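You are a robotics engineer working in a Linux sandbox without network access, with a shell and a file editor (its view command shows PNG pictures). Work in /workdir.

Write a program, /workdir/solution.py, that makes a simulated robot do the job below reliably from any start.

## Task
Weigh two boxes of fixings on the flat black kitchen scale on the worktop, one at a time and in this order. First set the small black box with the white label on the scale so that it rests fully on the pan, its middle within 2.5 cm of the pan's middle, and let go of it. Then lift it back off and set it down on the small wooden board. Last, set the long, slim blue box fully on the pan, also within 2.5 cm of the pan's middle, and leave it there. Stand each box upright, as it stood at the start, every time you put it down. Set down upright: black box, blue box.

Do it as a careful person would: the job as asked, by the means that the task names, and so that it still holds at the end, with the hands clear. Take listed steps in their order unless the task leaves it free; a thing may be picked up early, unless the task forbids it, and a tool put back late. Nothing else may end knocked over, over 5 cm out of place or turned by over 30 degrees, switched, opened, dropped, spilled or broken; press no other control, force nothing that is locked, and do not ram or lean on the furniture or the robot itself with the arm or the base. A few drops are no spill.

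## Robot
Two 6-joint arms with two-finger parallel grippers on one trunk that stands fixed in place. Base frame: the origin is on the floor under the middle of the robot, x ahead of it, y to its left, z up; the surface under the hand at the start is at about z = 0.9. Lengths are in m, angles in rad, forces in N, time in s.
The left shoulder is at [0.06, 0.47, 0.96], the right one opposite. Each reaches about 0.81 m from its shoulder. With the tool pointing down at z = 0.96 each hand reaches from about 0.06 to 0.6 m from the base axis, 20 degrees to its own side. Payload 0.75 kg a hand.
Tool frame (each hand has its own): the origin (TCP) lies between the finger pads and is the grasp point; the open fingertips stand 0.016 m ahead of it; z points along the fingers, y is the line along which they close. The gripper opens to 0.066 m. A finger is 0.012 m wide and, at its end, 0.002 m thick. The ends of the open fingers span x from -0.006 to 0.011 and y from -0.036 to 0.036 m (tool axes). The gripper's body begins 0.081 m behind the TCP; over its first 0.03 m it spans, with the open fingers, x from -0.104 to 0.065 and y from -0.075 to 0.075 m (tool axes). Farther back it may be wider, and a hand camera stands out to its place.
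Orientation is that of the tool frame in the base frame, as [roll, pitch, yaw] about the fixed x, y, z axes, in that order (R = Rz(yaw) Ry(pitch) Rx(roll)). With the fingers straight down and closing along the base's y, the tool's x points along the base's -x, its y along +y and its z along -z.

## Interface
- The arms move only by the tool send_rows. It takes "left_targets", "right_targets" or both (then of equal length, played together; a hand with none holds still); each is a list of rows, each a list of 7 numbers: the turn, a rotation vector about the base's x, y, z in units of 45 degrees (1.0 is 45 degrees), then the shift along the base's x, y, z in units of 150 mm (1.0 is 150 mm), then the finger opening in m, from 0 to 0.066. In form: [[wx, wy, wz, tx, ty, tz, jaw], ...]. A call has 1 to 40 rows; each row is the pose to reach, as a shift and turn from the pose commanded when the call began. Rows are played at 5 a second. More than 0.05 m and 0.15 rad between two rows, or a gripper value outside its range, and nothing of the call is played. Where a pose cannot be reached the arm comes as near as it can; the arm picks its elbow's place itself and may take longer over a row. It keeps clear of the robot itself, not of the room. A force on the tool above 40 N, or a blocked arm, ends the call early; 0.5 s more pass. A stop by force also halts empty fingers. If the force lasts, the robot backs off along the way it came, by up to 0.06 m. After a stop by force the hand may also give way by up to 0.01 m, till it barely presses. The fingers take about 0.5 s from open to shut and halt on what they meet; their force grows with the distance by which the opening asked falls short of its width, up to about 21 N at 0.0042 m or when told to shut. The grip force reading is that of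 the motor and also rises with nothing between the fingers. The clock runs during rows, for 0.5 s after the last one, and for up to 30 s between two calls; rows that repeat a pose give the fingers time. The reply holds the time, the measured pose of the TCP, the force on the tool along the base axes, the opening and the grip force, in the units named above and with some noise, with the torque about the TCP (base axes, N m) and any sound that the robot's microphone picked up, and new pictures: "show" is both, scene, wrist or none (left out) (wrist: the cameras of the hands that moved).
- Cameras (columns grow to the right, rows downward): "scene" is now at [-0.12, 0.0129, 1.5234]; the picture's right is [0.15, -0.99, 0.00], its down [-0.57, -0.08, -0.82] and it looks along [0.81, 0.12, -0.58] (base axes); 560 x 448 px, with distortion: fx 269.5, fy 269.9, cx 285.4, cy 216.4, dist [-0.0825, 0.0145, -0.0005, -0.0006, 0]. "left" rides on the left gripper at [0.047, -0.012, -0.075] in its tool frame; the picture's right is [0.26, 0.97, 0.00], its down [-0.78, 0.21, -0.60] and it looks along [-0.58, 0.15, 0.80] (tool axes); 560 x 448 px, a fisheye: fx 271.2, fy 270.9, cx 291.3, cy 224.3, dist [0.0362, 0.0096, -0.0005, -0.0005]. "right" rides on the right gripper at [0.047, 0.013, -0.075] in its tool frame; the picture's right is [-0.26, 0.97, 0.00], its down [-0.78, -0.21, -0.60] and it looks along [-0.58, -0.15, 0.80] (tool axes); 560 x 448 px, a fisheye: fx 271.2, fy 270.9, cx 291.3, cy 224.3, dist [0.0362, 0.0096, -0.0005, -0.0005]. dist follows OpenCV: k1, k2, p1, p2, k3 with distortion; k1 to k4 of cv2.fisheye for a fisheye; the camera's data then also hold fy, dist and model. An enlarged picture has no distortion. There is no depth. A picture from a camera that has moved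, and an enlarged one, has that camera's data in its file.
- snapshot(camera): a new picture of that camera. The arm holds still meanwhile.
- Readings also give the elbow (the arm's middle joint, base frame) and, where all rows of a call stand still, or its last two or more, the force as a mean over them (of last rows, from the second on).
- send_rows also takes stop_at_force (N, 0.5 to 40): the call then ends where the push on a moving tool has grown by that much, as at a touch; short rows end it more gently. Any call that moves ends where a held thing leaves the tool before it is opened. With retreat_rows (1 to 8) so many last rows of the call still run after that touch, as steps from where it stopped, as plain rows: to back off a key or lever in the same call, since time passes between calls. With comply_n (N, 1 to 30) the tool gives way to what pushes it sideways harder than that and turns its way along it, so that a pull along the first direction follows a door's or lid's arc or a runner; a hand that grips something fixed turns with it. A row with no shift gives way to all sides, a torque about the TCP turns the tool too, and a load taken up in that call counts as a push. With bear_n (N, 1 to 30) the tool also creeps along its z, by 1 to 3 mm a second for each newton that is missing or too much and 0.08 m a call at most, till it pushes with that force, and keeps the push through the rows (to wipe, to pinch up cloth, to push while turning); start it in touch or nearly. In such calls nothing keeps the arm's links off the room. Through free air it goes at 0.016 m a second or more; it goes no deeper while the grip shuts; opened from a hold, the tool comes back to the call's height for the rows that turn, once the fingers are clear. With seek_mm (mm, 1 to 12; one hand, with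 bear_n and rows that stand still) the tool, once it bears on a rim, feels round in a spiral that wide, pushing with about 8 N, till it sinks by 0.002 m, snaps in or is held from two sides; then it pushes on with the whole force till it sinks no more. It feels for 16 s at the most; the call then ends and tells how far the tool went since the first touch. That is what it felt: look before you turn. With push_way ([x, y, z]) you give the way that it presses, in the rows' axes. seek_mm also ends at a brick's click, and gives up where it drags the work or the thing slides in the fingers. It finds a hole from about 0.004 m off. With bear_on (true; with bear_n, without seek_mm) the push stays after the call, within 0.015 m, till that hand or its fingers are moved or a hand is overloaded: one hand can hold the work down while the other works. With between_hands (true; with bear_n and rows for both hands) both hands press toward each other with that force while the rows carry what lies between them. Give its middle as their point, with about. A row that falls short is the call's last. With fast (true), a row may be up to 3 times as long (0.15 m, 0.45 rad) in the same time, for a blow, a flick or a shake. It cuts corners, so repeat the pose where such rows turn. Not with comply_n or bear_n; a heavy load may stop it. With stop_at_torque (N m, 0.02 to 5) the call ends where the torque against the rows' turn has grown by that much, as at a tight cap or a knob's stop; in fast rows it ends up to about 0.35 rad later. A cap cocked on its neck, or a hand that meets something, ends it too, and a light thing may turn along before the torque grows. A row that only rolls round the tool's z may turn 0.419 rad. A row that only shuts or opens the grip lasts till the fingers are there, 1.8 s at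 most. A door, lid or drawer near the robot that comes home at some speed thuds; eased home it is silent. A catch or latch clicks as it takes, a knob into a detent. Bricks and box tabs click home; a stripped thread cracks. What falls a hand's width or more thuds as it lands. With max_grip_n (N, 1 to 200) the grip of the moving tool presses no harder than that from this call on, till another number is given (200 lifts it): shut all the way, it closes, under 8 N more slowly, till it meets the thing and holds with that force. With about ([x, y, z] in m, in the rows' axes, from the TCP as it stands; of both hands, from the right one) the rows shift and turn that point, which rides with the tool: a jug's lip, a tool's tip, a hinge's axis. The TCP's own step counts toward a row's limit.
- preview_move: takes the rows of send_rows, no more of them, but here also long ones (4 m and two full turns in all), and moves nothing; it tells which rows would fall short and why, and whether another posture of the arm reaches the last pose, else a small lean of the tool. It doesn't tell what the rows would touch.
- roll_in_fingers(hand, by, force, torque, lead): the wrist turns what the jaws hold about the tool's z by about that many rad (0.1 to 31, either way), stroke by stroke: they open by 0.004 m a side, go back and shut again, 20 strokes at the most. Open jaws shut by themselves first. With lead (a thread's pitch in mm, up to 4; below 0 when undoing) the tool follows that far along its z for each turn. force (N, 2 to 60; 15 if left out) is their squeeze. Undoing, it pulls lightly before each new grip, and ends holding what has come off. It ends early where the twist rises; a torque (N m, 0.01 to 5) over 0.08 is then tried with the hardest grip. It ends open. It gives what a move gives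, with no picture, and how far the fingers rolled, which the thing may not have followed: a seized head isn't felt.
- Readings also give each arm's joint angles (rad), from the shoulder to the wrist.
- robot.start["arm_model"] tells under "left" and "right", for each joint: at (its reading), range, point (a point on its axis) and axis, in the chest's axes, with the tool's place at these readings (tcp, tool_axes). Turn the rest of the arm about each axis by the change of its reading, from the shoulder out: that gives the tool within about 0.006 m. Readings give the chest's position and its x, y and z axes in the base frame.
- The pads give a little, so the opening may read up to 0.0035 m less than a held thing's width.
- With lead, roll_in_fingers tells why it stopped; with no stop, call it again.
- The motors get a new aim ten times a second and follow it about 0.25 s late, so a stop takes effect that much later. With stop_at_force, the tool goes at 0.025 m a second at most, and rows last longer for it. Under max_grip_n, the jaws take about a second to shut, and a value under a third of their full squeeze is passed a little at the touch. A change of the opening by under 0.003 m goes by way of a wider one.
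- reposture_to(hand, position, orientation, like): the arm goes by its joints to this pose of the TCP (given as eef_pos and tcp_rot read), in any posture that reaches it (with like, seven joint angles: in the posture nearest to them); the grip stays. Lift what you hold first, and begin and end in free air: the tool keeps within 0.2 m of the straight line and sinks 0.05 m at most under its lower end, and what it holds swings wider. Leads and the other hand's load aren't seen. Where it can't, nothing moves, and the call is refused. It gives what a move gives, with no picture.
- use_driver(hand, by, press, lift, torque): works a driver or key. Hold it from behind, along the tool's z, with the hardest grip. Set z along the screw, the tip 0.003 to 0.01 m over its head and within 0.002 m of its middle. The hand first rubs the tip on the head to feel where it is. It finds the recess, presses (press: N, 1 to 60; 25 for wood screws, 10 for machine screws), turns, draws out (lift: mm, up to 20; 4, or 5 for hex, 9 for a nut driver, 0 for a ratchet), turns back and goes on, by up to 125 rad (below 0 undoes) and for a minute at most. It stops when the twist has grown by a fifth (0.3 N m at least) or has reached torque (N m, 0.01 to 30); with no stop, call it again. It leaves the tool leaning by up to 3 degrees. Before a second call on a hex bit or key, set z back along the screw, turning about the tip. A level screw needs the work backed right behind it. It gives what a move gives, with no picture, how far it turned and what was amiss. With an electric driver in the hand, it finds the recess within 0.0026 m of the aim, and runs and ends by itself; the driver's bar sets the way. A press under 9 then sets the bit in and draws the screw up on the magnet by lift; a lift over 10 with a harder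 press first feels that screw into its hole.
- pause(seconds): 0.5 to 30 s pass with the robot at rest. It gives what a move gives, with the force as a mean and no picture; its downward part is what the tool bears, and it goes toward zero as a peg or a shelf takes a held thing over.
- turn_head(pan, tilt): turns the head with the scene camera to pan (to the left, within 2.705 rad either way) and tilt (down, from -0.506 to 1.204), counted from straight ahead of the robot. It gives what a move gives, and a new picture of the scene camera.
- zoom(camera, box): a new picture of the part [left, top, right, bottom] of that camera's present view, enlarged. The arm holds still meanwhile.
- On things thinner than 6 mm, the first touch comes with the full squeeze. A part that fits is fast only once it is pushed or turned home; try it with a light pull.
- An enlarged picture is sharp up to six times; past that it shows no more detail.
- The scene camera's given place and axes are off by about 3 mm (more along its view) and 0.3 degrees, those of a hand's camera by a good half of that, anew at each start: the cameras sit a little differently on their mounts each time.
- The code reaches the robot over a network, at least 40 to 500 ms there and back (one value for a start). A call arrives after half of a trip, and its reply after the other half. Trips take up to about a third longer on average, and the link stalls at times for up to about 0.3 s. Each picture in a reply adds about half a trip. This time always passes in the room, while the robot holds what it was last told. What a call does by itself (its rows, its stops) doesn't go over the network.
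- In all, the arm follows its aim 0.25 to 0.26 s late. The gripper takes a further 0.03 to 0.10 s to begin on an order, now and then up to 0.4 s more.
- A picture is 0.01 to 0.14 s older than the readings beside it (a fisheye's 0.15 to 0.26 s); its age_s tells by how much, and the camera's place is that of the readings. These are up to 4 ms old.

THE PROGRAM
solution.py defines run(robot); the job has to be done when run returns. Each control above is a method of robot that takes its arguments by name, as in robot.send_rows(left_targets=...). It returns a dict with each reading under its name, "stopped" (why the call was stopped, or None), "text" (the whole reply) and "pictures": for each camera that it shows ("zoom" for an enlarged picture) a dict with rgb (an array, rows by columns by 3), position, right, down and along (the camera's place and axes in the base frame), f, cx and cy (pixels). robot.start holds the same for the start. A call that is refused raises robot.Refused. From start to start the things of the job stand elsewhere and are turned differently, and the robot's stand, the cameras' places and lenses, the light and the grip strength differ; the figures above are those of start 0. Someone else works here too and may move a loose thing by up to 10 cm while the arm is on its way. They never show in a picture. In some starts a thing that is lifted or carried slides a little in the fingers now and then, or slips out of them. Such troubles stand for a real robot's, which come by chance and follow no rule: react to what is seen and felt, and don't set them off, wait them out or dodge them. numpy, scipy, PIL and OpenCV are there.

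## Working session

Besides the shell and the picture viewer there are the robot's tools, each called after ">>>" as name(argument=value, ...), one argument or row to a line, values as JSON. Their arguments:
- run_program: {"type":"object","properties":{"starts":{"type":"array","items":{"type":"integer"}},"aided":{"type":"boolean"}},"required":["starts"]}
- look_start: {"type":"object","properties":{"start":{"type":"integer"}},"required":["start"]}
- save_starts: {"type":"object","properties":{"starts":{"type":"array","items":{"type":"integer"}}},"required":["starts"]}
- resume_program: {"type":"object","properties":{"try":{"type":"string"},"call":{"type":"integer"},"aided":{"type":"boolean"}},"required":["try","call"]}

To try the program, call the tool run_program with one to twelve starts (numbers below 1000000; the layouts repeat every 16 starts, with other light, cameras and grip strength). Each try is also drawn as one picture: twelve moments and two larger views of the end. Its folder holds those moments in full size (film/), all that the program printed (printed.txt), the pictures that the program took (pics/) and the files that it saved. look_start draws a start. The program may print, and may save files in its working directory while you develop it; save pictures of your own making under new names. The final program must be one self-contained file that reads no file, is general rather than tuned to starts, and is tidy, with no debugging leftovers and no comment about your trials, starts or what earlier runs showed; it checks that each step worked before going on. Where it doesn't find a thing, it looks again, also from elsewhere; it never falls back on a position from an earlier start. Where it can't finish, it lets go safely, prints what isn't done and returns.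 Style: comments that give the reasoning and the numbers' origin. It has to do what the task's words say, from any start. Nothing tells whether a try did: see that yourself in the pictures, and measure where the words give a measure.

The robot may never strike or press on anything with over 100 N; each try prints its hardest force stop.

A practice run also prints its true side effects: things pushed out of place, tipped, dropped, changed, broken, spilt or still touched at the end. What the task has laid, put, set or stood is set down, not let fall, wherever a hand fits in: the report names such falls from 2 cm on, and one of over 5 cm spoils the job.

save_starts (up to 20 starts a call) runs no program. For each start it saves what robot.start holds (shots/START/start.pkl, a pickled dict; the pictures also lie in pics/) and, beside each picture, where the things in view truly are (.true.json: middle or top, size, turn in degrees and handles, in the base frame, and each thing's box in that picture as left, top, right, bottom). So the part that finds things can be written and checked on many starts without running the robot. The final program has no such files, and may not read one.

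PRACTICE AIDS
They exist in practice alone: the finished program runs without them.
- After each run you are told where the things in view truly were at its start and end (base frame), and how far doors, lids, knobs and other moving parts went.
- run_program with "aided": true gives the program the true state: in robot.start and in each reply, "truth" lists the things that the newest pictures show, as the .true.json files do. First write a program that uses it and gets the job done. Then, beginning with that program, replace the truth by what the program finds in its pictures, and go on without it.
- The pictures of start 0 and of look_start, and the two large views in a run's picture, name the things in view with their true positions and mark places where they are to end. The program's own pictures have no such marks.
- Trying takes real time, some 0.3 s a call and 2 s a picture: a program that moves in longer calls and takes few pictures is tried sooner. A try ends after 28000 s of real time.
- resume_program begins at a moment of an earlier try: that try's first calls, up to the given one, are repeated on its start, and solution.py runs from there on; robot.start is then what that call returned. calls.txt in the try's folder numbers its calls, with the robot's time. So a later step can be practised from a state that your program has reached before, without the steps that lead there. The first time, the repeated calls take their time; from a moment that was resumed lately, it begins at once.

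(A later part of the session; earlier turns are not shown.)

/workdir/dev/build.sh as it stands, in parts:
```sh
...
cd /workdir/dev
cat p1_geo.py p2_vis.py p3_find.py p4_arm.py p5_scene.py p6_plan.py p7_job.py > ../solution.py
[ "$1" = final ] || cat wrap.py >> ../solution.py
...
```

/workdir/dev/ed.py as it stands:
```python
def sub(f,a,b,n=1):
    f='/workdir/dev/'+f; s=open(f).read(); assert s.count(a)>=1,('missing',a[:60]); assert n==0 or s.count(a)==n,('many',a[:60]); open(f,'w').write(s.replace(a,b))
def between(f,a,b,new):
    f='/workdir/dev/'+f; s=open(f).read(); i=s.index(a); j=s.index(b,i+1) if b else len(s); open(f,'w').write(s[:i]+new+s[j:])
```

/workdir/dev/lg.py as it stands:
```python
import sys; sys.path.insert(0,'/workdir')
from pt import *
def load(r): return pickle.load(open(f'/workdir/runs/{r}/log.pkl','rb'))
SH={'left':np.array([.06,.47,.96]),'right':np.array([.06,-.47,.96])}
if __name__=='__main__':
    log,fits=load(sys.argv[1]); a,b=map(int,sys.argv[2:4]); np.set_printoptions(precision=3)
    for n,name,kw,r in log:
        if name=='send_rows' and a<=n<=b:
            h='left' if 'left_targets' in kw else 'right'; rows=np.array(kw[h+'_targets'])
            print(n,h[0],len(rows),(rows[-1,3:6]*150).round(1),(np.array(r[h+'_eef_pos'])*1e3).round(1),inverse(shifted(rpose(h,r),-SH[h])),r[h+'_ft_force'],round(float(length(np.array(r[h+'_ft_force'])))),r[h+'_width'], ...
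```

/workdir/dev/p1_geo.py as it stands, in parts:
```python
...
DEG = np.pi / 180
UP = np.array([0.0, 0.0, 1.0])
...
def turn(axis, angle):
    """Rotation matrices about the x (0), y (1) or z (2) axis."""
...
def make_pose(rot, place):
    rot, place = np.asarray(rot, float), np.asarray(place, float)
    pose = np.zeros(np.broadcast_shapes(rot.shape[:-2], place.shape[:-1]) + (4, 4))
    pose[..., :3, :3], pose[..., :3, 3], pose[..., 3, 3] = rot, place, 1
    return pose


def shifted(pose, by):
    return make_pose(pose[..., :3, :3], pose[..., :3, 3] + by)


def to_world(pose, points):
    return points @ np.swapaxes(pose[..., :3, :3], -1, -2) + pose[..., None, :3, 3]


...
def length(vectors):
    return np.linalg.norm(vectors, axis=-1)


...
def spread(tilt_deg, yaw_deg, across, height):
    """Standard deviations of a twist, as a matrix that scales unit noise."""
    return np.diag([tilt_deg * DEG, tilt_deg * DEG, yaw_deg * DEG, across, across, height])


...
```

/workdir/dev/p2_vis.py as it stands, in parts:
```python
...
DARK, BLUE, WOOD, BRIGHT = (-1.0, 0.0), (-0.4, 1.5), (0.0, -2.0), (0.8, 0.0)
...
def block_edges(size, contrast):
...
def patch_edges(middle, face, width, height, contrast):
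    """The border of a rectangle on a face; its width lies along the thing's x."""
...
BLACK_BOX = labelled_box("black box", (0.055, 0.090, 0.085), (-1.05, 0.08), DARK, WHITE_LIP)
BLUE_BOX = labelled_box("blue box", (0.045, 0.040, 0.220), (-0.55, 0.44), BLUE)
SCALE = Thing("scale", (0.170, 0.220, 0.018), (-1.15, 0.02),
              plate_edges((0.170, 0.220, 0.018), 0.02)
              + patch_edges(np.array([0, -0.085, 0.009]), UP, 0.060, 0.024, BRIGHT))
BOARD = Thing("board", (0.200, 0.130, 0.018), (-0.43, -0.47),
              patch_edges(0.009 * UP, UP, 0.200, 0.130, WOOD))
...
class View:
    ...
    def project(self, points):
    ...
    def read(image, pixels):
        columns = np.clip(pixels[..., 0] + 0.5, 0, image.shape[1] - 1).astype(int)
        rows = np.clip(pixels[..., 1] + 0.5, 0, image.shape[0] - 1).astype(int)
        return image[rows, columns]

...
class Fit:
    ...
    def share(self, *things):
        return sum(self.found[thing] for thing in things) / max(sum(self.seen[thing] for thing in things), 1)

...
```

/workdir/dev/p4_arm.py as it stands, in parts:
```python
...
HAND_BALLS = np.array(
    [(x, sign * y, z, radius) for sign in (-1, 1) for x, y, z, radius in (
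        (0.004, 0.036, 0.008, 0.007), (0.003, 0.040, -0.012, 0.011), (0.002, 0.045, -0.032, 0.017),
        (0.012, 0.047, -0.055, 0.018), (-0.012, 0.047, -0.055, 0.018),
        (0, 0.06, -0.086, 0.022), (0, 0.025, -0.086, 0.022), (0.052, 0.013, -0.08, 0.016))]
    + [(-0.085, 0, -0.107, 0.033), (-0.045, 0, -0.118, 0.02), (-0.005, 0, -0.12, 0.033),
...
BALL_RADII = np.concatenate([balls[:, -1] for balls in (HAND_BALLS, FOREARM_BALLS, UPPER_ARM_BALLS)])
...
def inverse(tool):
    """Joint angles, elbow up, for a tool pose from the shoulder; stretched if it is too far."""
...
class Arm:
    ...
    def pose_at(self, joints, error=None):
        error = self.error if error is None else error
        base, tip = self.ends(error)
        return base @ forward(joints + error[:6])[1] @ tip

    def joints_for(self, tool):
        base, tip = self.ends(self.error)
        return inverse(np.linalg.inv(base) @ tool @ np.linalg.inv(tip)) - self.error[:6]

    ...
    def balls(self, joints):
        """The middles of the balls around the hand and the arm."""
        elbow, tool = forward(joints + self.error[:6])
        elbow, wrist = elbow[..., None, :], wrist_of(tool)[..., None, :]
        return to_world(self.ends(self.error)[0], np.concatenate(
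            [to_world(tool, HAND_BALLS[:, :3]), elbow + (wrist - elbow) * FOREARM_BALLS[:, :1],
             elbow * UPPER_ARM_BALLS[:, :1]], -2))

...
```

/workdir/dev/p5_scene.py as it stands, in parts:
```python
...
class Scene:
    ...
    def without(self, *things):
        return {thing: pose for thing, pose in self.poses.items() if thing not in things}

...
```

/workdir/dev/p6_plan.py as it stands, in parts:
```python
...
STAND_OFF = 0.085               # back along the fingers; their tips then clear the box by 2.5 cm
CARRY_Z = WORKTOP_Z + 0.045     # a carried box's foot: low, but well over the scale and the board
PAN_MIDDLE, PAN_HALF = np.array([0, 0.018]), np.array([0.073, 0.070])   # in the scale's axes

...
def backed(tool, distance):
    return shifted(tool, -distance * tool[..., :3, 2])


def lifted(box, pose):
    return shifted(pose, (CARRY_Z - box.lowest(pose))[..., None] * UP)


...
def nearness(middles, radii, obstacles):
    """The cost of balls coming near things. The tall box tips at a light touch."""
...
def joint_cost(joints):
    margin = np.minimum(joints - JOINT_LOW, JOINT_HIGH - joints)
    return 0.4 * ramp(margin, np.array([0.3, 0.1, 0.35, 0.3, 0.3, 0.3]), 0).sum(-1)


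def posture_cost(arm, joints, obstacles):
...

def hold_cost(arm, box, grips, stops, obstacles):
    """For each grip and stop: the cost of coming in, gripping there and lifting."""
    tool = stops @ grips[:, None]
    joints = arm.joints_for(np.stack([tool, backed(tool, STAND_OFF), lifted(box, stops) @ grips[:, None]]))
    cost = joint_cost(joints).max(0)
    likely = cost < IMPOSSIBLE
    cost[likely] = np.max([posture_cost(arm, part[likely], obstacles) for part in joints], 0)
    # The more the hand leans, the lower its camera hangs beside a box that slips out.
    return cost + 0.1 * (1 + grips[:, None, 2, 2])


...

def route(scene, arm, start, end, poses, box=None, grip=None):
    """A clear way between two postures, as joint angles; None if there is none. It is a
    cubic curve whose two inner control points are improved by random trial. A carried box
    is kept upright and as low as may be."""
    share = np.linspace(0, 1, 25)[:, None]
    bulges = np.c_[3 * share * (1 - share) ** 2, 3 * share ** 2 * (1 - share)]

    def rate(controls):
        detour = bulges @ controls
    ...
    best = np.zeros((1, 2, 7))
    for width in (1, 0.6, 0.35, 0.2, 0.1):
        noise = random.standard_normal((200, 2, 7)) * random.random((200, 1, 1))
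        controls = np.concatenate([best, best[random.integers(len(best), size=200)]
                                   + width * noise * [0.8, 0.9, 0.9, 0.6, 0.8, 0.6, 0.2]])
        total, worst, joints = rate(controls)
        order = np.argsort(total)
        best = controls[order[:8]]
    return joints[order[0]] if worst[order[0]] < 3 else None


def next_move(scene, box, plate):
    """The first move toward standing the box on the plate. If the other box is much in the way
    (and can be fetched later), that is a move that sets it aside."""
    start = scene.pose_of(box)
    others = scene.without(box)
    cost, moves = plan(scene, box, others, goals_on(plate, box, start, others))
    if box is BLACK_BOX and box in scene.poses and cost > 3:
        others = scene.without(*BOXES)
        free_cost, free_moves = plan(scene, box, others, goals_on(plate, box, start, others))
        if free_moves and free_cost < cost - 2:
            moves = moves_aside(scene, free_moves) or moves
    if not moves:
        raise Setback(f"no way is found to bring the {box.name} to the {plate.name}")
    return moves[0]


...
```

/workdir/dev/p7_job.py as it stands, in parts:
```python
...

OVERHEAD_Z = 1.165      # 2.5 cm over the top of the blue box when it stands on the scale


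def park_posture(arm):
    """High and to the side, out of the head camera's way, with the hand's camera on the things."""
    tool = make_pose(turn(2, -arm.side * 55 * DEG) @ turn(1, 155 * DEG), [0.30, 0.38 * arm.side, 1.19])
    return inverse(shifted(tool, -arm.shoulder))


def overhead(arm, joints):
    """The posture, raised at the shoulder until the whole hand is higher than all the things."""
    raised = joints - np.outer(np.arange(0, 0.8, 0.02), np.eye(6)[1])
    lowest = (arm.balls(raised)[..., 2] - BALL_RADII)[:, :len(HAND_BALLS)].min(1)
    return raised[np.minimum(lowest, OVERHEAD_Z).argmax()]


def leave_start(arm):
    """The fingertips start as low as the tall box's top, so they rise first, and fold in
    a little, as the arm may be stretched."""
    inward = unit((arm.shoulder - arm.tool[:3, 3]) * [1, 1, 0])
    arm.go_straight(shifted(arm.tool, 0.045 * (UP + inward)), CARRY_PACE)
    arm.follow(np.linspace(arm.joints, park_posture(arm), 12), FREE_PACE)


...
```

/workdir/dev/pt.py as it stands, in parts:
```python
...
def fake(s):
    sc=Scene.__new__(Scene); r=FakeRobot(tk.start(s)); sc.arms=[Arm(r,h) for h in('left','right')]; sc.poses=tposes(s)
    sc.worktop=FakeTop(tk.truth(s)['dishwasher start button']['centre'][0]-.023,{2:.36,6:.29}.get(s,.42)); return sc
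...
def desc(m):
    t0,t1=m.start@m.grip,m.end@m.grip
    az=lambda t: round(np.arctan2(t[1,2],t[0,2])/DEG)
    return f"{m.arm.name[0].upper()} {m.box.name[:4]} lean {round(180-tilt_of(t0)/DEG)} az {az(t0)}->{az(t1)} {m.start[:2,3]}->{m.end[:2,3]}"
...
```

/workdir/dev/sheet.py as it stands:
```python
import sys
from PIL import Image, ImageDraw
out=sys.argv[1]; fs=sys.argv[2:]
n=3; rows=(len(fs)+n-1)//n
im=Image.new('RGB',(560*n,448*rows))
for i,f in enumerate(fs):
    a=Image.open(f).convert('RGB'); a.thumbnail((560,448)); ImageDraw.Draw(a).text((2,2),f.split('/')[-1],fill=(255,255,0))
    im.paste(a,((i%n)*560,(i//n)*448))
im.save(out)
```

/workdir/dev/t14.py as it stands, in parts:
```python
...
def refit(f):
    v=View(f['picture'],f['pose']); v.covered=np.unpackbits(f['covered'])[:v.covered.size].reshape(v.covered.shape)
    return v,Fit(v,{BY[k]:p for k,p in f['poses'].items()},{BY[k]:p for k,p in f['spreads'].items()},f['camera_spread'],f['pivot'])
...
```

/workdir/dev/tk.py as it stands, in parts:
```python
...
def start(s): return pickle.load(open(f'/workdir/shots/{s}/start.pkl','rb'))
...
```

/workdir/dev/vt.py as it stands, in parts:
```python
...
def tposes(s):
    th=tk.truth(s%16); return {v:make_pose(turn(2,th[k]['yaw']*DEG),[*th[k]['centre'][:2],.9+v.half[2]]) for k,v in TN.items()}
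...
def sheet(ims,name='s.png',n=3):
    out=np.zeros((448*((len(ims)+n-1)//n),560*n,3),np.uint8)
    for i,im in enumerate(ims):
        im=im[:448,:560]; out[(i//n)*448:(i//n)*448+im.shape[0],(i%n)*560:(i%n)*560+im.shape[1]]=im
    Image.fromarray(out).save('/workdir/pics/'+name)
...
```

```bash
cd /workdir/runs; sed -n '/^\[17 /,/^\[24 /p;/^\[40 /,/^\[43 /p' 008_start6/trace.txt | cut -c1-220; cd ../dev; python3 lg.py 008_start6 36 46; ls ../runs/008_start6
```

```text
[17 47s]    fit compare blue 0.93/589 strain 0.0  [ 0.  0. -0. -0. -0.  0.]
[17 47s]    fit compare scal 0.86/696 strain 0.0  [ 0.  0. -0. -0. -0.  0.]
[17 47s]    fit compare boar 0.79/324 strain 0.0  [ 0.   0.   0.1  0.  -0.   0. ]
[17 47s]    fit compare boar 0.81/321 strain 0.7  [ 0.   0.  -0.   3.5 10.5  0. ]
[17 47s]    fit compare blac 0.27/584 strain 6.2  [  0.    0.    3.3  -3.3 -17.7   0. ]
[17 47s]    fit compare blac 0.91/549 strain 4.9  [  0.    0.   -1.6  72.3 -16.3   0. ]
[17 47s] refresh None blue (462.9,171.1,1010.0) yaw -4.4 tilt 0.0; scal (523.5,-130.2,909.0) yaw -89.7 tilt 0.0; boar (630.3,183.0,909.0) yaw -108.2 tilt 0.0; blac (547.4,20.0,942.5) yaw -91.3 tilt 0.0
[17 47s] plan 1.69 right blac lean 65 az -1->-1 [547.4  20. ]->[ 541.5 -130.1]
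[19 54s]    fit compare blue 0.92/589 strain 0.0  [ 0.  0.  0. -0.  0.  0.]
[19 54s]    fit compare scal 0.80/418 strain 0.2  [ 0.   0.  -0.2 -0.3 -0.3  0. ]
[19 54s]    fit compare boar 0.78/324 strain 0.0  [0. 0. 0. 0. 0. 0.]
[19 54s]    fit compare boar 0.81/321 strain 0.7  [ 0.   0.  -0.1  3.4 10.5  0. ]
[19 54s]    fit compare blac 0.89/463 strain 0.2  [ 0.   0.  -0.3  0.1 -0.2  0. ]
[21 58s]    fit compare blue 0.93/589 strain 0.0  [ 0.  0.  0. -0. -0.  0.]
[21 58s]    fit compare scal 1.00/249 strain 0.1  [0.  0.  0.  0.2 0.1 0. ]
[21 58s]    fit compare boar 0.76/242 strain 4.5  [ 0.   0.  -0.5  4.  12.8  0. ]
[21 58s]    fit compare boar 0.75/245 strain 0.9  [ 0.   0.  -0.4  4.1 13.2  0. ]
[21 58s]    fit compare blac 0.00/0 strain 0.0  [0. 0. 0. 0. 0. 0.]
[21 58s] SETBACK something has been moved
[24 68s]    fit compare blue 0.93/589 strain 0.0  [ 0.  0.  0. -0. -0.  0.]
[40 97s]       TRUTH black box (0.555, 0.019, 0.987) -91.0 1
[40 97s]    fit check_hold blac 0.91/608 strain 0.4  [-0.1 -0.3 -0.2 -0.1  0.  -0. ]
[40 97s] check_hold width 0.0548 box (546.5,20.2,987.1) yaw -91.2 tilt 0.5
[41 97s]    fit compare blue 0.93/589 strain 0.0  [ 0.   0.   0.  -0.1  0.   0. ]
[41 97s]    fit compare scal 1.00/171 strain 0.1  [0.  0.  0.1 0.  0.1 0. ]
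[41 97s]    fit compare boar 0.88/212 strain 4.6  [ 0.   0.   0.4  4.9 12.9  0. ]
[41 97s]    fit compare boar 0.90/212 strain 0.9  [ 0.   0.   0.4  5.  13.2  0. ]
[42 97s]    fit compare blue 0.93/589 strain 0.0  [ 0.   0.   0.1 -0.1  0.   0. ]
[42 97s]    fit compare scal 1.00/171 strain 0.1  [0.  0.  0.1 0.1 0.1 0. ]
[42 97s]    fit compare boar 0.88/212 strain 4.6  [ 0.   0.   0.4  4.9 12.9  0. ]
[42 97s]    fit compare boar 0.90/212 strain 0.9  [ 0.   0.   0.4  5.  13.2  0. ]
[42 97s] refresh None blue (462.8,171.1,1010.0) yaw -4.4 tilt 0.0; scal (523.6,-130.1,909.0) yaw -89.6 tilt 0.0; boar (635.2,196.0,909.0) yaw -107.8 tilt 0.0
[42 97s] plan 1.21 right blac lean 64 az -1->-1 [546.5  20.2]->[ 541.6 -130. ]
[43 101s] STOPPED stopped in row 4 (right hand): the force on the tool passed its limit at 40 N (the readings are from after the stop); the commanded pose is now the measured one
37 r 9 [ 30.   -0.2 -15.7] [551.2   5.8 958.3] [ 0.997  0.959  0.725 -1.091  1.059  1.416] [-16.3, -23.6, 1.1] 29 0.0659 0.2
38 r 4 [0. 0. 0.] [552.    6.5 958.3] [ 0.997  0.965  0.715 -1.092  1.06   1.422] [-8.6, -12.9, 2.6] 16 0.0548 32.7
39 r 10 [-1.3 -0.6 65.8] [ 552.4    9.  1001.2] [ 0.995  0.964  0.565 -1.007  1.129  1.266] [-10.0, -16.6, -8.4] 21 0.0548 33.2
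43 r 22 [  -7.4 -152.8   -1.1] [556.    2.1 977.9] [ 0.984  0.959  0.644 -1.021  1.098  1.302] [-14.0, -22.9, -5.5] 27 0.0548 32.6
44 r 20 [ -10.6 -147.3   31.5] [557.5  -3.5 965.2] [ 0.976  0.957  0.681 -1.019  1.089  1.303] [-12.1, -21.1, -6.1] 25 0.0548 32.3
45 r 21 [ -12.1 -141.7   44.2] [556.3  -4.4 963.2] [ 0.976  0.952  0.691 -1.013  1.09   1.305] [-13.5, -19.4, -4.5] 24 0.0548 32.8
46 r 21 [ -10.9 -140.8   46.2] [558.9  -8.4 967.6] [ 0.971  0.936  0.715 -1.032  1.08   1.321] [-10.4, -17.9, -1.9] 21 0.0548 32.7
calls.txt
film
film.png
log.pkl
o_000_calibrate_mount.jpg
o_002_calibrate_mount.jpg
o_007_calibrate.jpg
o_008_compare.jpg
o_009_locate.jpg
o_010_locate.jpg
o_012_compare.jpg
o_014_compare.jpg
o_017_compare.jpg
o_019_compare.jpg
o_021_compare.jpg
o_024_compare.jpg
o_026_compare.jpg
o_028_compare.jpg
o_029_locate.jpg
o_031_locate.jpg
o_036_locate.jpg
o_040_check_hold.jpg
o_041_compare.jpg
o_042_compare.jpg
pics
printed.txt
solution.py
trace.txt
```

```bash
cd /workdir/runs/008_start6; python3 ../../dev/sheet.py /tmp/s.png o_007_calibrate.jpg o_021_compare.jpg o_041_compare.jpg o_029_locate.jpg; head -20 trace.txt | cut -c1-200
```

```text
[0 0s]       TRUTH black box (0.482, 0.033, 0.942) -90.0 0
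[0 0s]       TRUTH board (0.641, 0.187, 0.909) 72.0 0
[0 0s]       TRUTH blue box (0.47, 0.167, 1.01) 174.0 0
[0 0s]       TRUTH scale (0.53, -0.133, 0.909) -90.0 0
[0 0s]    fit calibrate_mount fing 0.79/736 strain 2.4 [-0.1  0.  -0.2  0.6 -1.1 -4.2]
[2 7s]    fit calibrate_mount fing 0.90/748 strain 2.8 [ 0.1 -0.2  0.3  0.8  2.  -1.8]
[6 17s] search blue box (461.9,168.1,1010.0) yaw -1.1 tilt 0.0 share 0.87/237 merit 151
[6 17s] search scale (522.0,-128.0,909.0) yaw -89.8 tilt 0.0 share 1.00/281 merit 241
[6 17s] search board (629.3,184.3,909.0) yaw -108.5 tilt 0.0 share 0.80/130 merit 56
[6 17s] search black box (474.8,35.9,942.5) yaw -89.4 tilt 0.0 share 0.93/237 merit 174
[7 17s]    fit calibrate blue 0.92/593 scal 0.87/700 boar 0.77/326 blac 0.89/586 strain 3.3 [ -0.   -0.1   0.1 -10.7  -0.    8.3]
[8 17s]    fit compare blue 0.93/589 strain 0.1  [ 0.   0.  -0.2  0.1  0.   0. ]
[8 17s]    fit compare scal 0.86/696 strain 0.0  [ 0.   0.   0.   0.1 -0.   0. ]
[8 17s]    fit compare boar 0.77/324 strain 0.0  [ 0.   0.  -0.   0.1  0.   0. ]
[8 17s]    fit compare boar 0.81/321 strain 0.7  [ 0.   0.  -0.1  3.5 10.5  0. ]
[8 17s]    fit compare blac 0.95/583 strain 0.1  [ 0.   0.  -0.1 -0.  -0.1  0. ]
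[8 17s] refresh None blue (462.9,171.1,1010.0) yaw -4.4 tilt 0.0; scal (523.5,-130.2,909.0) yaw -89.6 tilt 0.0; boar (630.2,183.0,909.0) yaw -108.3 tilt 0.0; blac (475.1,36.3,942.5) yaw -89.7 tilt 0.0
[9 17s]    fit locate blue 0.84/397 scal 0.99/86 boar 1.00/183 blac 0.98/156 strain 4.3 [-1.8  0.7 -0.4 -9.4  1.9  0.2]
[9 17s] sight False 
[10 17s]    fit locate blue 0.96/81 scal 0.98/395 boar 0.98/120 blac 0.94/109 strain 3.4 [-2.  -0.5 -1.4 -2.7  3.5  5.7]
```

View /tmp/s.png

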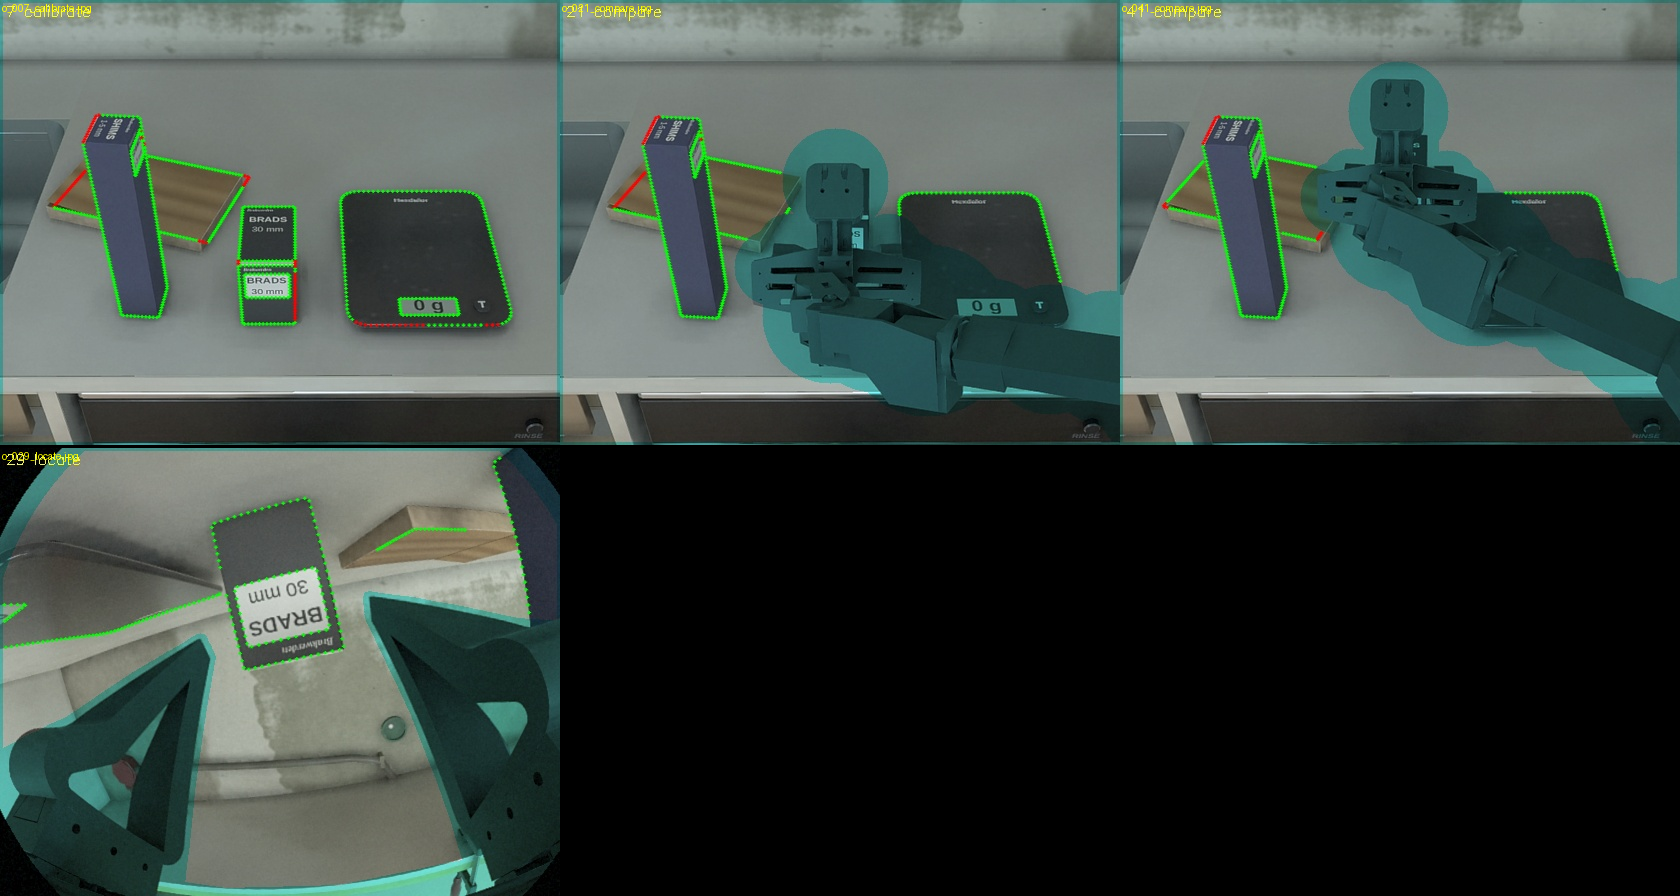

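```bash
cd /workdir/dev; cat vt.py; cat t14.py; cat ed.py; for s in 3 4 7; do grep -E 'plan|refresh|SETB|pick' ../runs/008_start$s/trace.txt | cut -c1-250 | head -12; done
cat > t15.py <<'E'
from pt import *
exec(open('/workdir/dev/p7_job.py').read())
np.set_printoptions(precision=2,suppress=True,linewidth=200)
sc=fake(0); sc.poses[BLACK_BOX]=make_pose(turn(2,-90.6*DEG),[.5028,-.2293,.9605])
m=next_move(sc,BLACK_BOX,BOARD); a=m.arm; print(desc(m))
so=a.joints_for(backed(m.start@m.grip,STAND_OFF)); oh=overhead(a,so); pk=park_posture(a)
print(pk,oh,so, posture_cost(a,np.array([pk,oh,so]),sc.poses), joint_cost(np.array([pk,oh,so])))
print(a.balls(oh)[[0,8,16,20,21,27]])
E
python3 t15.py
```

```text
import tk,pickle,time
from PIL import Image
exec(open('/workdir/dev/p1_geo.py').read()); exec(open('/workdir/dev/p2_vis.py').read())
np.set_printoptions(precision=2,suppress=True,linewidth=220)
TN={'brad box':BLACK_BOX,'shim box':BLUE_BOX,'kitchen scale':SCALE,'veneered panel':BOARD}
def tposes(s):
    th=tk.truth(s%16); return {v:make_pose(turn(2,th[k]['yaw']*DEG),[*th[k]['centre'][:2],.9+v.half[2]]) for k,v in TN.items()}
def rpose(h,r): return make_pose(Rotation.from_euler('xyz',r[h+'_tcp_rot']).as_matrix(),r[h+'_eef_pos'])
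U=np.array([1/DEG]*3+[1000]*3)
def show(view,poses,things=None):
    im=(255*(np.asarray(view.picture['rgb'])/255.)**.7).astype(np.uint8); im[view.covered>0,0]//=2
    for t in things or poses:
        _,px,n,_,_,seen=view.outline(t,poses[t],poses)
        if not seen.any(): continue
        m,ok=view.nearest_edges(px[seen],n[seen],t.edges['contrast'][seen],2.5)
        for p,g in zip(px[seen],ok&(abs(m)<1.5)): cv2.circle(im,tuple(np.round(p*16).astype(int)),14,(0,255,0) if g else (255,0,0),-1,cv2.LINE_AA,4)
    return im
def sheet(ims,name='s.png',n=3):
    out=np.zeros((448*((len(ims)+n-1)//n),560*n,3),np.uint8)
    for i,im in enumerate(ims):
        im=im[:448,:560]; out[(i//n)*448:(i//n)*448+im.shape[0],(i%n)*560:(i%n)*560+im.shape[1]]=im
    Image.fromarray(out).save('/workdir/pics/'+name)
def cover_fingers(view,tool):
    for sg in(-1,1):
        view.cover_outline(to_world(tool,np.array([[.03,.06,-.06],[0.0217, 0.0519, -0.0404], [0.0088, 0.0332, 0.0137],[0.0, 0.0326, 0.0129], [-0.0256, 0.0399, -0.0529],[-.03,.04,-.1],[.03,.08,-.1]])*[1,sg,1]),5)
    view.cover_outline(to_world(tool,np.array([[0,-.07,-.071],[0,.07,-.071],[0,.07,-.1],[0,-.07,-.1]])),5)
from lg import *
from scipy.optimize import least_squares
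BY={t.name:t for t in THINGS}
def refit(f):
    v=View(f['picture'],f['pose']); v.covered=np.unpackbits(f['covered'])[:v.covered.size].reshape(v.covered.shape)
    return v,Fit(v,{BY[k]:p for k,p in f['poses'].items()},{BY[k]:p for k,p in f['spreads'].items()},f['camera_spread'],f['pivot'])
def model(box,p):
    w,d,h=box.half*2; lw,lt,lb,dw,y1,z1,y2,z2=p/1e3
    E=[]; half=np.array([w+dw,d+dw,h+dw])/2; axes=np.eye(3)
    def ed(a,b,*k,**kw): return edge(a,b,*k,spacing=length(np.subtract(a,b))/20,**kw)
    for k,a,b in itertools.product(range(3),(-1,1),(-1,1)):
        face,side=a*axes[k-1],b*axes[k-2]
        if k==0 and a==1 and b==-1: continue
        E.append(ed((face+side-axes[k])*half,(face+side+axes[k])*half,face,side,DARK if box is BLACK_BOX else BLUE))
    for sg in(-1,1):
        y=sg*d/2; f=[0,sg,0]; t,b=h/2-lt,h/2-lb
        E+=[ed([-lw/2,y,t],[lw/2,y,t],f,UP,BRIGHT,True),ed([-lw/2,y,b],[lw/2,y,b],f,-UP,BRIGHT,True)]+[ed([s*lw/2,y,t],[s*lw/2,y,b],f,[s,0,0],BRIGHT,True) for s in(-1,1)]
    E+=[ed([-w/2.2,-d/2+y1,h/2+z1],[w/2.2,-d/2+y1,h/2+z1],[0,-.3,.95],[0,-.5,-.85],BRIGHT,True),ed([-w/2.2,-d/2+y2,h/2+z2],[w/2.2,-d/2+y2,h/2+z2],UP,[0,1,0],BRIGHT,True)]
    return np.concatenate(E)
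if __name__=='__main__':
  for box,p in ((BLACK_BOX,np.array([46,11,44,0,0,-.5,5,.5])),(BLUE_BOX,np.array([37.5,9,36,0,0,-.5,2.5,.5]))):
    V=[]
    for run in sys.argv[1:]:
        for f in load(run)[1]:
            if f['who'] in('locate','check_hold') and box.name in f['spreads']:
                v,fit=refit(f)
                if fit.seen[box]>450: V.append([v,fit.poses[box]])
    for s in range(8):
        d=dict(pickle.load(open(f'../runs/005_start{s}/log.pkl','rb'))); n='brad box' if box is BLACK_BOX else 'shim box'
        if n in d:
            v=View(d[n]['pictures']['zoom']); V.append([v,Fit(v,tposes(s),{box:spread(0,1,.005,.006)}).poses[box]])
    p0=p.copy()
    for reach in (5,3,2.5):
        obs=[]; E=model(box,p)
        for v,P in V:
            _,px,n,size,_,seen=v.outline(box,P,{},E); m,ok=v.nearest_edges(px,n,E['contrast'],reach); ok&=seen; obs.append((ok,(px+m[:,None]*n)[ok],n[ok]))
        def res(x):
            E=model(box,x[:8])
            return np.concatenate([((v.project(to_world(twisted(P,t/1e3),E['at'][ok]))-px)*n).sum(1) for (v,P),t,(ok,px,n) in zip(V,x[8:].reshape(-1,6),obs)]+[(x[:8]-p0)*.5,x[8:]*.02])
        r=least_squares(res,np.r_[p,np.zeros(6*len(V))],loss='cauchy',f_scale=.5,max_nfev=15); p=r.x[:8]
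        for a,t in zip(V,r.x[8:].reshape(-1,6)): a[1]=twisted(a[1],t/1e3)
        print(box.name,len(V),p,np.median(abs(r.fun)),np.mean(abs(r.fun)<1))
def sub(f,a,b,n=1):
    f='/workdir/dev/'+f; s=open(f).read(); assert s.count(a)>=1,('missing',a[:60]); assert n==0 or s.count(a)==n,('many',a[:60]); open(f,'w').write(s.replace(a,b))
def between(f,a,b,new):
    f='/workdir/dev/'+f; s=open(f).read(); i=s.index(a); j=s.index(b,i+1) if b else len(s); open(f,'w').write(s[:i]+new+s[j:])
[8 16s] refresh None blue (359.4,121.0,1010.0) yaw -131.8 tilt 0.0; scal (480.1,-137.6,909.0) yaw -90.0 tilt 0.0; boar (706.0,146.1,909.0) yaw 151.6 tilt 0.0; blac (427.9,27.2,942.5) yaw -90.1 tilt 0.0
[10 16s] plan 55.41 
[10 16s] plan 1.27 right blac lean 57 az 0->0 [427.9  27.2]->[ 498.1 -137.6]
[10 16s] plan 1.12 left blue lean 25 az -42->-42 [359.4 121. ]->[420. 200.]
[24 45s] pick width 0.0448 box (357.8,120.4,1010.0) yaw -130.8 tilt 0.2
[41 71s] refresh None scal (480.0,-137.5,909.0) yaw -89.9 tilt 0.0; boar (706.8,146.1,909.0) yaw 151.7 tilt 0.0; blac (427.8,27.3,942.5) yaw -90.0 tilt 0.0; blue (420.8,200.5,1010.0) yaw -131.5 tilt 0.0
[41 71s] plan 1.27 right blac lean 57 az 0->0 [427.8  27.3]->[ 498.  -137.5]
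[57 98s] pick width 0.0548 box (428.3,26.8,942.5) yaw -89.2 tilt 0.1
[78 134s] refresh None scal (480.0,-137.4,909.0) yaw -89.9 tilt 0.0; boar (706.9,146.1,909.0) yaw 151.6 tilt 0.0; blue (420.8,200.5,1010.0) yaw -131.5 tilt 0.0; blac (500.3,-136.2,960.5) yaw -90.6 tilt 0.0
[78 134s] plan 4.59 right blac lean 65 az -1->79 [ 500.3 -136.2]->[540.  80.] | left blac lean 65 az -101->-41 [540.  80.]->[706.9 146.1]
[78 134s] plan 3.19 right blac lean 65 az -1->-1 [ 500.3 -136.2]->[480.  20.] | left blac lean 65 az -1->-41 [480.  20.]->[706.9 146.1]
[91 158s] pick width 0.0548 box (499.4,-134.4,960.5) yaw -89.6 tilt 0.3
[8 16s] refresh None blue (367.3,-53.6,1010.0) yaw -92.5 tilt 0.0; scal (431.5,-307.8,909.0) yaw -89.9 tilt 0.0; boar (639.1,-186.0,909.0) yaw 79.4 tilt 0.0; blac (348.5,-161.9,942.5) yaw -90.0 tilt 0.0
[10 16s] plan 3.55 right blac lean 65 az 0->20 [ 348.5 -161.9]->[ 390. -160.] | right blac lean 38 az 20->0 [ 390. -160.]->[ 449.5 -307.7]
[10 16s] plan 1.18 right blac lean 10 az 0->0 [ 348.5 -161.9]->[ 449.5 -307.7]
[10 16s] plan 1.12 right blue lean 45 az 87->87 [367.3 -53.6]->[390. -10.]
[25 52s] pick width 0.0397 box (366.1,-53.4,1010.0) yaw -93.0 tilt 0.3
[42 84s] refresh None scal (431.7,-307.7,909.0) yaw -89.9 tilt 0.0; boar (639.3,-186.1,909.0) yaw 79.3 tilt 0.0; blac (348.5,-161.8,942.5) yaw -90.0 tilt 0.0; blue (391.1,-9.7,1010.0) yaw -92.3 tilt 0.0
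[42 84s] plan 1.20 right blac lean 10 az 0->0 [ 348.5 -161.8]->[ 449.7 -307.7]
[53 108s] pick width 0.0546 box (348.8,-163.4,942.5) yaw -90.0 tilt 0.2
[71 142s] refresh None scal (431.5,-307.6,909.0) yaw -89.9 tilt 0.0; boar (639.2,-186.0,909.0) yaw 79.3 tilt 0.0; blue (391.1,-9.7,1010.0) yaw -92.3 tilt 0.0; blac (448.8,-308.0,960.5) yaw -90.1 tilt 0.0
[71 142s] plan 1.29 right blac lean 48 az 0->0 [ 448.8 -308. ]->[ 639.2 -186. ]
[71 142s] SETBACK the right arm has no clear way
[72 142s] refresh None scal (431.5,-307.6,909.0) yaw -89.9 tilt 0.0; boar (639.3,-186.1,909.0) yaw 79.4 tilt 0.0; blue (391.2,-9.7,1010.0) yaw -92.3 tilt 0.0; blac (448.9,-308.1,960.5) yaw -90.1 tilt 0.0
[8 16s] refresh None blue (345.4,218.2,1010.0) yaw 135.1 tilt 0.0; scal (431.1,-167.1,909.0) yaw -90.0 tilt 0.0; boar (548.7,95.4,909.0) yaw -172.3 tilt 0.0; blac (305.8,18.6,942.5) yaw -90.2 tilt 0.0
[10 16s] plan 1.28 right blac lean 38 az 0->0 [305.8  18.6]->[ 449.1 -167.1]
[25 48s] pick width 0.0546 box (306.6,19.1,942.5) yaw -89.6 tilt 0.8
[44 81s] refresh None blue (345.4,218.2,1010.0) yaw 135.0 tilt 0.0; scal (430.7,-166.9,909.0) yaw -90.1 tilt 0.0; boar (548.7,95.4,909.0) yaw -172.2 tilt 0.0; blac (453.1,-167.9,960.5) yaw -90.1 tilt 0.0
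[44 81s] plan 2.03 right blac lean 57 az 0->40 [ 453.1 -167.9]->[534.8  93.5]
[44 81s] SETBACK the right arm has no clear way
[47 86s] refresh None blue (345.4,218.2,1010.0) yaw 135.1 tilt 0.0; scal (430.7,-166.9,909.0) yaw -90.1 tilt 0.0; boar (548.7,95.4,909.0) yaw -172.2 tilt 0.0; blac (453.1,-167.9,960.5) yaw -90.1 tilt 0.0
[47 86s] plan 2.03 right blac lean 57 az 0->40 [ 453.1 -167.9]->[534.8  93.5]
[47 86s] SETBACK the right arm has no clear way
[48 86s] refresh None blue (345.4,218.2,1010.0) yaw 135.1 tilt 0.0; scal (430.7,-166.9,909.0) yaw -90.1 tilt 0.0; boar (548.7,95.4,909.0) yaw -172.2 tilt 0.0; blac (453.1,-167.9,960.5) yaw -90.1 tilt 0.0
[48 86s] plan 2.03 right blac lean 57 az 0->40 [ 453.1 -167.9]->[534.8  93.5]
[48 86s] SETBACK the right arm has no clear way
R blac lean 65 az -1->19 [ 0.5  -0.23]->[ 0.61 -0.01]
[ 0.11 -0.47  1.65  0.33  1.67 -0.77] [ 0.94 -0.62  2.17 -1.47  0.83  1.95] [ 0.94 -0.04  2.17 -1.47  0.83  1.95] [  0.   146.9    0.07] [0. 0. 0.]
[[ 0.37 -0.34  1.21]
 [ 0.37 -0.27  1.24]
 [ 0.26 -0.36  1.31]
 [ 0.16 -0.33  1.24]
 [-0.01 -0.57  1.24]
 [ 0.14 -0.36  1.24]]
```

```bash
cd /workdir/dev; python3 - <<'E'
from ed import *
between('p7_job.py','def overhead(','def leave_start(','')
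sub('p7_job.py','OVERHEAD_Z = 1.165      # 2.5 cm over the top of the blue box when it stands on the scale\n\n\n','')
between('p7_job.py','def park_posture(','def leave_start(','')
sub('p6_plan.py','def hold_cost(','''def park_posture(arm):
    """High and to the side, out of the head camera's way, with the hand's camera on the things."""
    tool = make_pose(turn(2, -arm.side * 55 * DEG) @ turn(1, 155 * DEG), [0.30, 0.38 * arm.side, 1.19])
    return inverse(shifted(tool, -arm.shoulder))


def overhead(arm, joints):
    """The posture, raised at shoulder and elbow until the whole hand is higher than all the things."""
    changes = np.array(list(itertools.product(np.arange(0, -0.9, -0.025), np.arange(-14, 7) * 0.05)))
    raised = joints + changes @ np.eye(6)[1:3]
    lowest = (arm.balls(raised)[..., 2] - BALL_RADII)[:, :len(HAND_BALLS)].min(1)
    moved = length(arm.pose_at(raised)[:, :3, 3] - arm.pose_at(joints)[:3, 3])
    return raised[np.argmin(posture_cost(arm, raised, {}) + 100 * np.maximum(OVERHEAD_Z - lowest, 0) + 10 * moved)]


def hold_cost(''')
sub('p6_plan.py','PAN_MIDDLE, PAN_HALF =','OVERHEAD_Z = 1.165              # 2.5 cm over the top of the blue box when it stands on the scale\nPAN_MIDDLE, PAN_HALF =')
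E
cat > t15.py <<'E'
from pt import *
np.set_printoptions(precision=2,suppress=True,linewidth=200)
sc=fake(0); sc.poses[BLACK_BOX]=make_pose(turn(2,-90.6*DEG),[.5028,-.2293,.9605])
m=next_move(sc,BLACK_BOX,BOARD); a=m.arm; print(desc(m))
so=a.joints_for(backed(m.start@m.grip,STAND_OFF)); oh=overhead(a,so); pk=park_posture(a)
print(pk,oh,so, posture_cost(a,np.array([pk,oh,so]),sc.poses), a.pose_at(np.array([oh,so]))[:,:3,3])
sc=fake(3); sc.poses[BLACK_BOX]=make_pose(turn(2,-90.6*DEG),[.5003,-.1362,.9605]);sc.poses[BLUE_BOX]=make_pose(turn(2,-131*DEG),[.4208,.2005,1.01])
m=next_move(sc,BLACK_BOX,BOARD); a=m.arm; print(desc(m))
src=open('p6_plan.py').read(); exec(src[src.index('def route'):src.index('def next_move')].replace('< 3 else','< 3e9 else'))
o=sc.without(m.box); t=time.time()
r=route(sc,a,*a.joints_for(lifted(m.box,np.array([m.start,m.end]))@m.grip),o,m.box,m.grip); print(time.time()-t)
P=a.pose_at(r)@np.linalg.inv(m.grip)
print(np.c_[r,P[:,:3,3],np.arctan2(P[:,1,0],P[:,0,0])/DEG,joint_cost(r),posture_cost(a,r,o),nearness(to_world(P,m.box.rim),0,o)])
E
python3 t15.py
```

```text
R blac lean 65 az -1->19 [ 0.5  -0.23]->[ 0.61 -0.01]
[ 0.11 -0.47  1.65  0.33  1.67 -0.77] [ 0.94 -0.24  1.87 -1.47  0.83  1.95] [ 0.94 -0.04  2.17 -1.47  0.83  1.95] [0.   0.   0.07] [[ 0.43 -0.22  1.22]
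 [ 0.42 -0.23  1.02]]
R blac lean 65 az -1->79 [ 0.5  -0.14]->[0.54 0.05]
0.3048412799835205
[[  0.92   0.32   1.71  -1.38   0.84   1.81   0.5   -0.14   0.99 -90.6    0.     0.     0.  ]
 [  0.9    0.35   1.65  -1.36   0.86   1.79   0.52  -0.14   0.99 -93.1    0.     0.     0.  ]
 [  0.88   0.39   1.6   -1.34   0.87   1.76   0.53  -0.14   0.99 -94.63   0.     0.     0.  ]
 [  0.86   0.42   1.55  -1.32   0.87   1.74   0.54  -0.14   0.99 -95.2    0.     0.     0.  ]
 [  0.85   0.45   1.5   -1.31   0.86   1.71   0.55  -0.14   0.99 -94.9    0.     0.     0.  ]
 [  0.84   0.48   1.45  -1.3    0.83   1.67   0.56  -0.13   0.99 -93.77   0.     0.     0.  ]
 [  0.83   0.51   1.4   -1.28   0.8    1.63   0.57  -0.12   0.99 -91.91   0.     0.     0.  ]
 [  0.82   0.54   1.35  -1.27   0.76   1.58   0.58  -0.11   0.99 -89.4    0.     0.     0.  ]
 [  0.82   0.57   1.3   -1.24   0.71   1.52   0.59  -0.09   0.99 -86.31   0.     0.     0.  ]
 [  0.81   0.59   1.25  -1.21   0.66   1.46   0.59  -0.08   0.99 -82.75   0.     0.     0.  ]
 [  0.81   0.62   1.2   -1.17   0.6    1.38   0.6   -0.06   0.99 -78.79   0.     0.     0.  ]
 [  0.81   0.65   1.16  -1.11   0.54   1.29   0.6   -0.04   0.99 -74.53   0.     0.     0.  ]
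 [  0.8    0.67   1.12  -1.03   0.48   1.18   0.6   -0.03   0.99 -70.05   0.02   0.02   0.  ]
 [  0.8    0.69   1.08  -0.92   0.42   1.04   0.6   -0.01   0.99 -65.41   0.07   0.07   0.  ]
 [  0.8    0.71   1.04  -0.78   0.37   0.87   0.6    0.01   0.99 -60.69   0.14   0.14   0.  ]
 [  0.79   0.73   1.01  -0.58   0.33   0.64   0.59   0.02   0.99 -55.92   0.22   0.22   0.  ]
 [  0.79   0.75   0.98  -0.33   0.3    0.36   0.59   0.03   0.99 -51.11   0.28   0.28   0.  ]
 [  0.78   0.76   0.95  -0.05   0.3    0.05   0.59   0.04   0.99 -46.28   0.31   0.31   0.  ]
 [  0.77   0.78   0.92   0.23   0.32  -0.26   0.58   0.05   0.99 -41.41   0.28   0.28   0.  ]
 [  0.76   0.79   0.9    0.47   0.36  -0.52   0.57   0.06   0.99 -36.48   0.21   0.21   0.  ]
 [  0.74   0.8    0.87   0.65   0.43  -0.73   0.57   0.07   0.99 -31.48   0.15   0.15   0.  ]
 [  0.72   0.81   0.85   0.79   0.5   -0.89   0.56   0.07   0.99 -26.38   0.11   0.11   0.  ]
 [  0.7    0.82   0.84   0.89   0.59  -1.03   0.56   0.07   0.99 -21.2    0.12   0.12   0.  ]
 [  0.68   0.82   0.84   0.97   0.69  -1.14   0.55   0.06   0.99 -15.94   0.12   0.12   0.  ]
 [  0.65   0.81   0.85   1.04   0.79  -1.25   0.54   0.05   0.99 -10.6    0.1    0.1    0.  ]]
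```

```bash
cd /workdir/dev; cat ../runs/007_start1/printed.txt | tail -5 | cut -c1-300; cat > t16.py <<'E'
from t14 import *
import glob
np.set_printoptions(precision=1)
top=patch_edges(0.009 * UP, UP, 0.200, 0.130, WOOD)
def foot(c): return [l for l in block_edges((.2,.13,.018),c) if (l['face'][0]+l['side'][0])[2]<0]
variants={'top':top,'top+foot':top+foot(WOOD),'top+foot3':top+foot((0,-3.)),'block':block_edges((.2,.13,.018),(0,-3.))}
ims=[]
for s in range(8):
    f=[f for f in load(f'008_start{s}')[1] if f['who']=='compare'][0]; T=tposes(s)
    shift=np.mean([f['poses'][t.name][:3,3]-T[t][:3,3] for t in (BLACK_BOX,BLUE_BOX,SCALE)],0)
    out=[]
    for k,E in variants.items():
        BOARD.edges=np.concatenate(E); g=dict(f,spreads={'board':spread(0,6,.015,0)}); v,fit=refit(g)
        e=(fit.poses[BOARD][:3,3]-T[BOARD][:3,3]-shift)@T[BOARD][:3,:3]; out.append(f"{k} {e[:2]*1e3} {fit.share(BOARD):.2f}")
    c=v.project(T[BOARD][:3,3]); im=np.asarray(v.picture['rgb']); M=np.array([[2.6,0,280-2.6*c[0]],[0,2.6,224-2.6*c[1]]]); ims.append(cv2.warpAffine(im,M,(560,448),flags=cv2.INTER_CUBIC))
    print(s,' | '.join(out))
sheet(ims[:6])
E
python3 t16.py; grep -h 'fit locate' ../runs/008_start*/trace.txt | python3 -c "
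import sys,re,numpy as np
D={}
for l in sys.stdin:
    for n,a,b in re.findall(r'(\w{4}) (\d\.\d\d)/(\d+)',l): D.setdefault(n,[]).append((float(a),int(b)))
for n,v in D.items():
    v=np.array(v); w=v[v[:,1]>100]; print(n,len(v),len(w),np.sort(w[:,0])[:12])
"
```

```text
    ~~~~~~~~~~^^^^^^^^^^^^^^^^^^^^^^^^^^^^^^^^^^^^^^^^^^^
  File "solution.py", line 680, in follow
    raise Setback(f"the {self.name} arm was stopped: {stopped}")
<run_path>.Setback: the right arm was stopped: stopped in row 7 (right hand): the held thing left the tool; the commanded pose is now the measured one
[26 57s] END cpu 9
0 top [2.1 0.1] 0.77 | top+foot [1.5 0.4] 0.85 | top+foot3 [1.5 0.4] 0.85 | block [0.9 0.4] 0.76
1 top [-0.4  1.6] 0.91 | top+foot [-0.2 -1.6] 0.95 | top+foot3 [-0.1 -1.6] 0.99 | block [ 0.6 -1.1] 1.00
2 top [ 2.9 -1.6] 0.77 | top+foot [ 2.4 -1.1] 0.75 | top+foot3 [ 2.4 -1.1] 0.81 | block [ 0.6 -0.3] 0.75
3 top [-0.3 -2.3] 0.95 | top+foot [-0.2 -1.9] 0.96 | top+foot3 [-0.2 -1.9] 0.96 | block [ 0.1 -1.5] 0.93
4 top [-0.5  2.3] 0.91 | top+foot [-0.5  2. ] 0.93 | top+foot3 [-0.5  2. ] 0.93 | block [-0.5  1.5] 0.89
5 top [0.3 2.1] 0.93 | top+foot [0.3 2. ] 0.81 | top+foot3 [0.3 1.9] 0.93 | block [0.3 0.8] 0.91
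6 top [2.8 1.4] 0.81 | top+foot [1.9 1.3] 0.88 | top+foot3 [1.9 1.3] 0.88 | block [1.1 1.8] 0.84
7 top [2.7 0.1] 0.77 | top+foot [2.1 0.1] 0.75 | top+foot3 [2.1 0.2] 0.75 | block [0.1 0.2] 0.78
blue 90 47 [0.65 0.84 0.85 0.86 0.87 0.89 0.89 0.89 0.9  0.92 0.92 0.93]
scal 95 71 [0.76 0.77 0.78 0.8  0.82 0.82 0.82 0.83 0.85 0.85 0.86 0.86]
boar 95 52 [0.55 0.59 0.62 0.65 0.66 0.66 0.69 0.7  0.71 0.71 0.76 0.79]
blac 82 60 [0.09 0.79 0.81 0.83 0.83 0.85 0.86 0.88 0.89 0.91 0.91 0.92]
```

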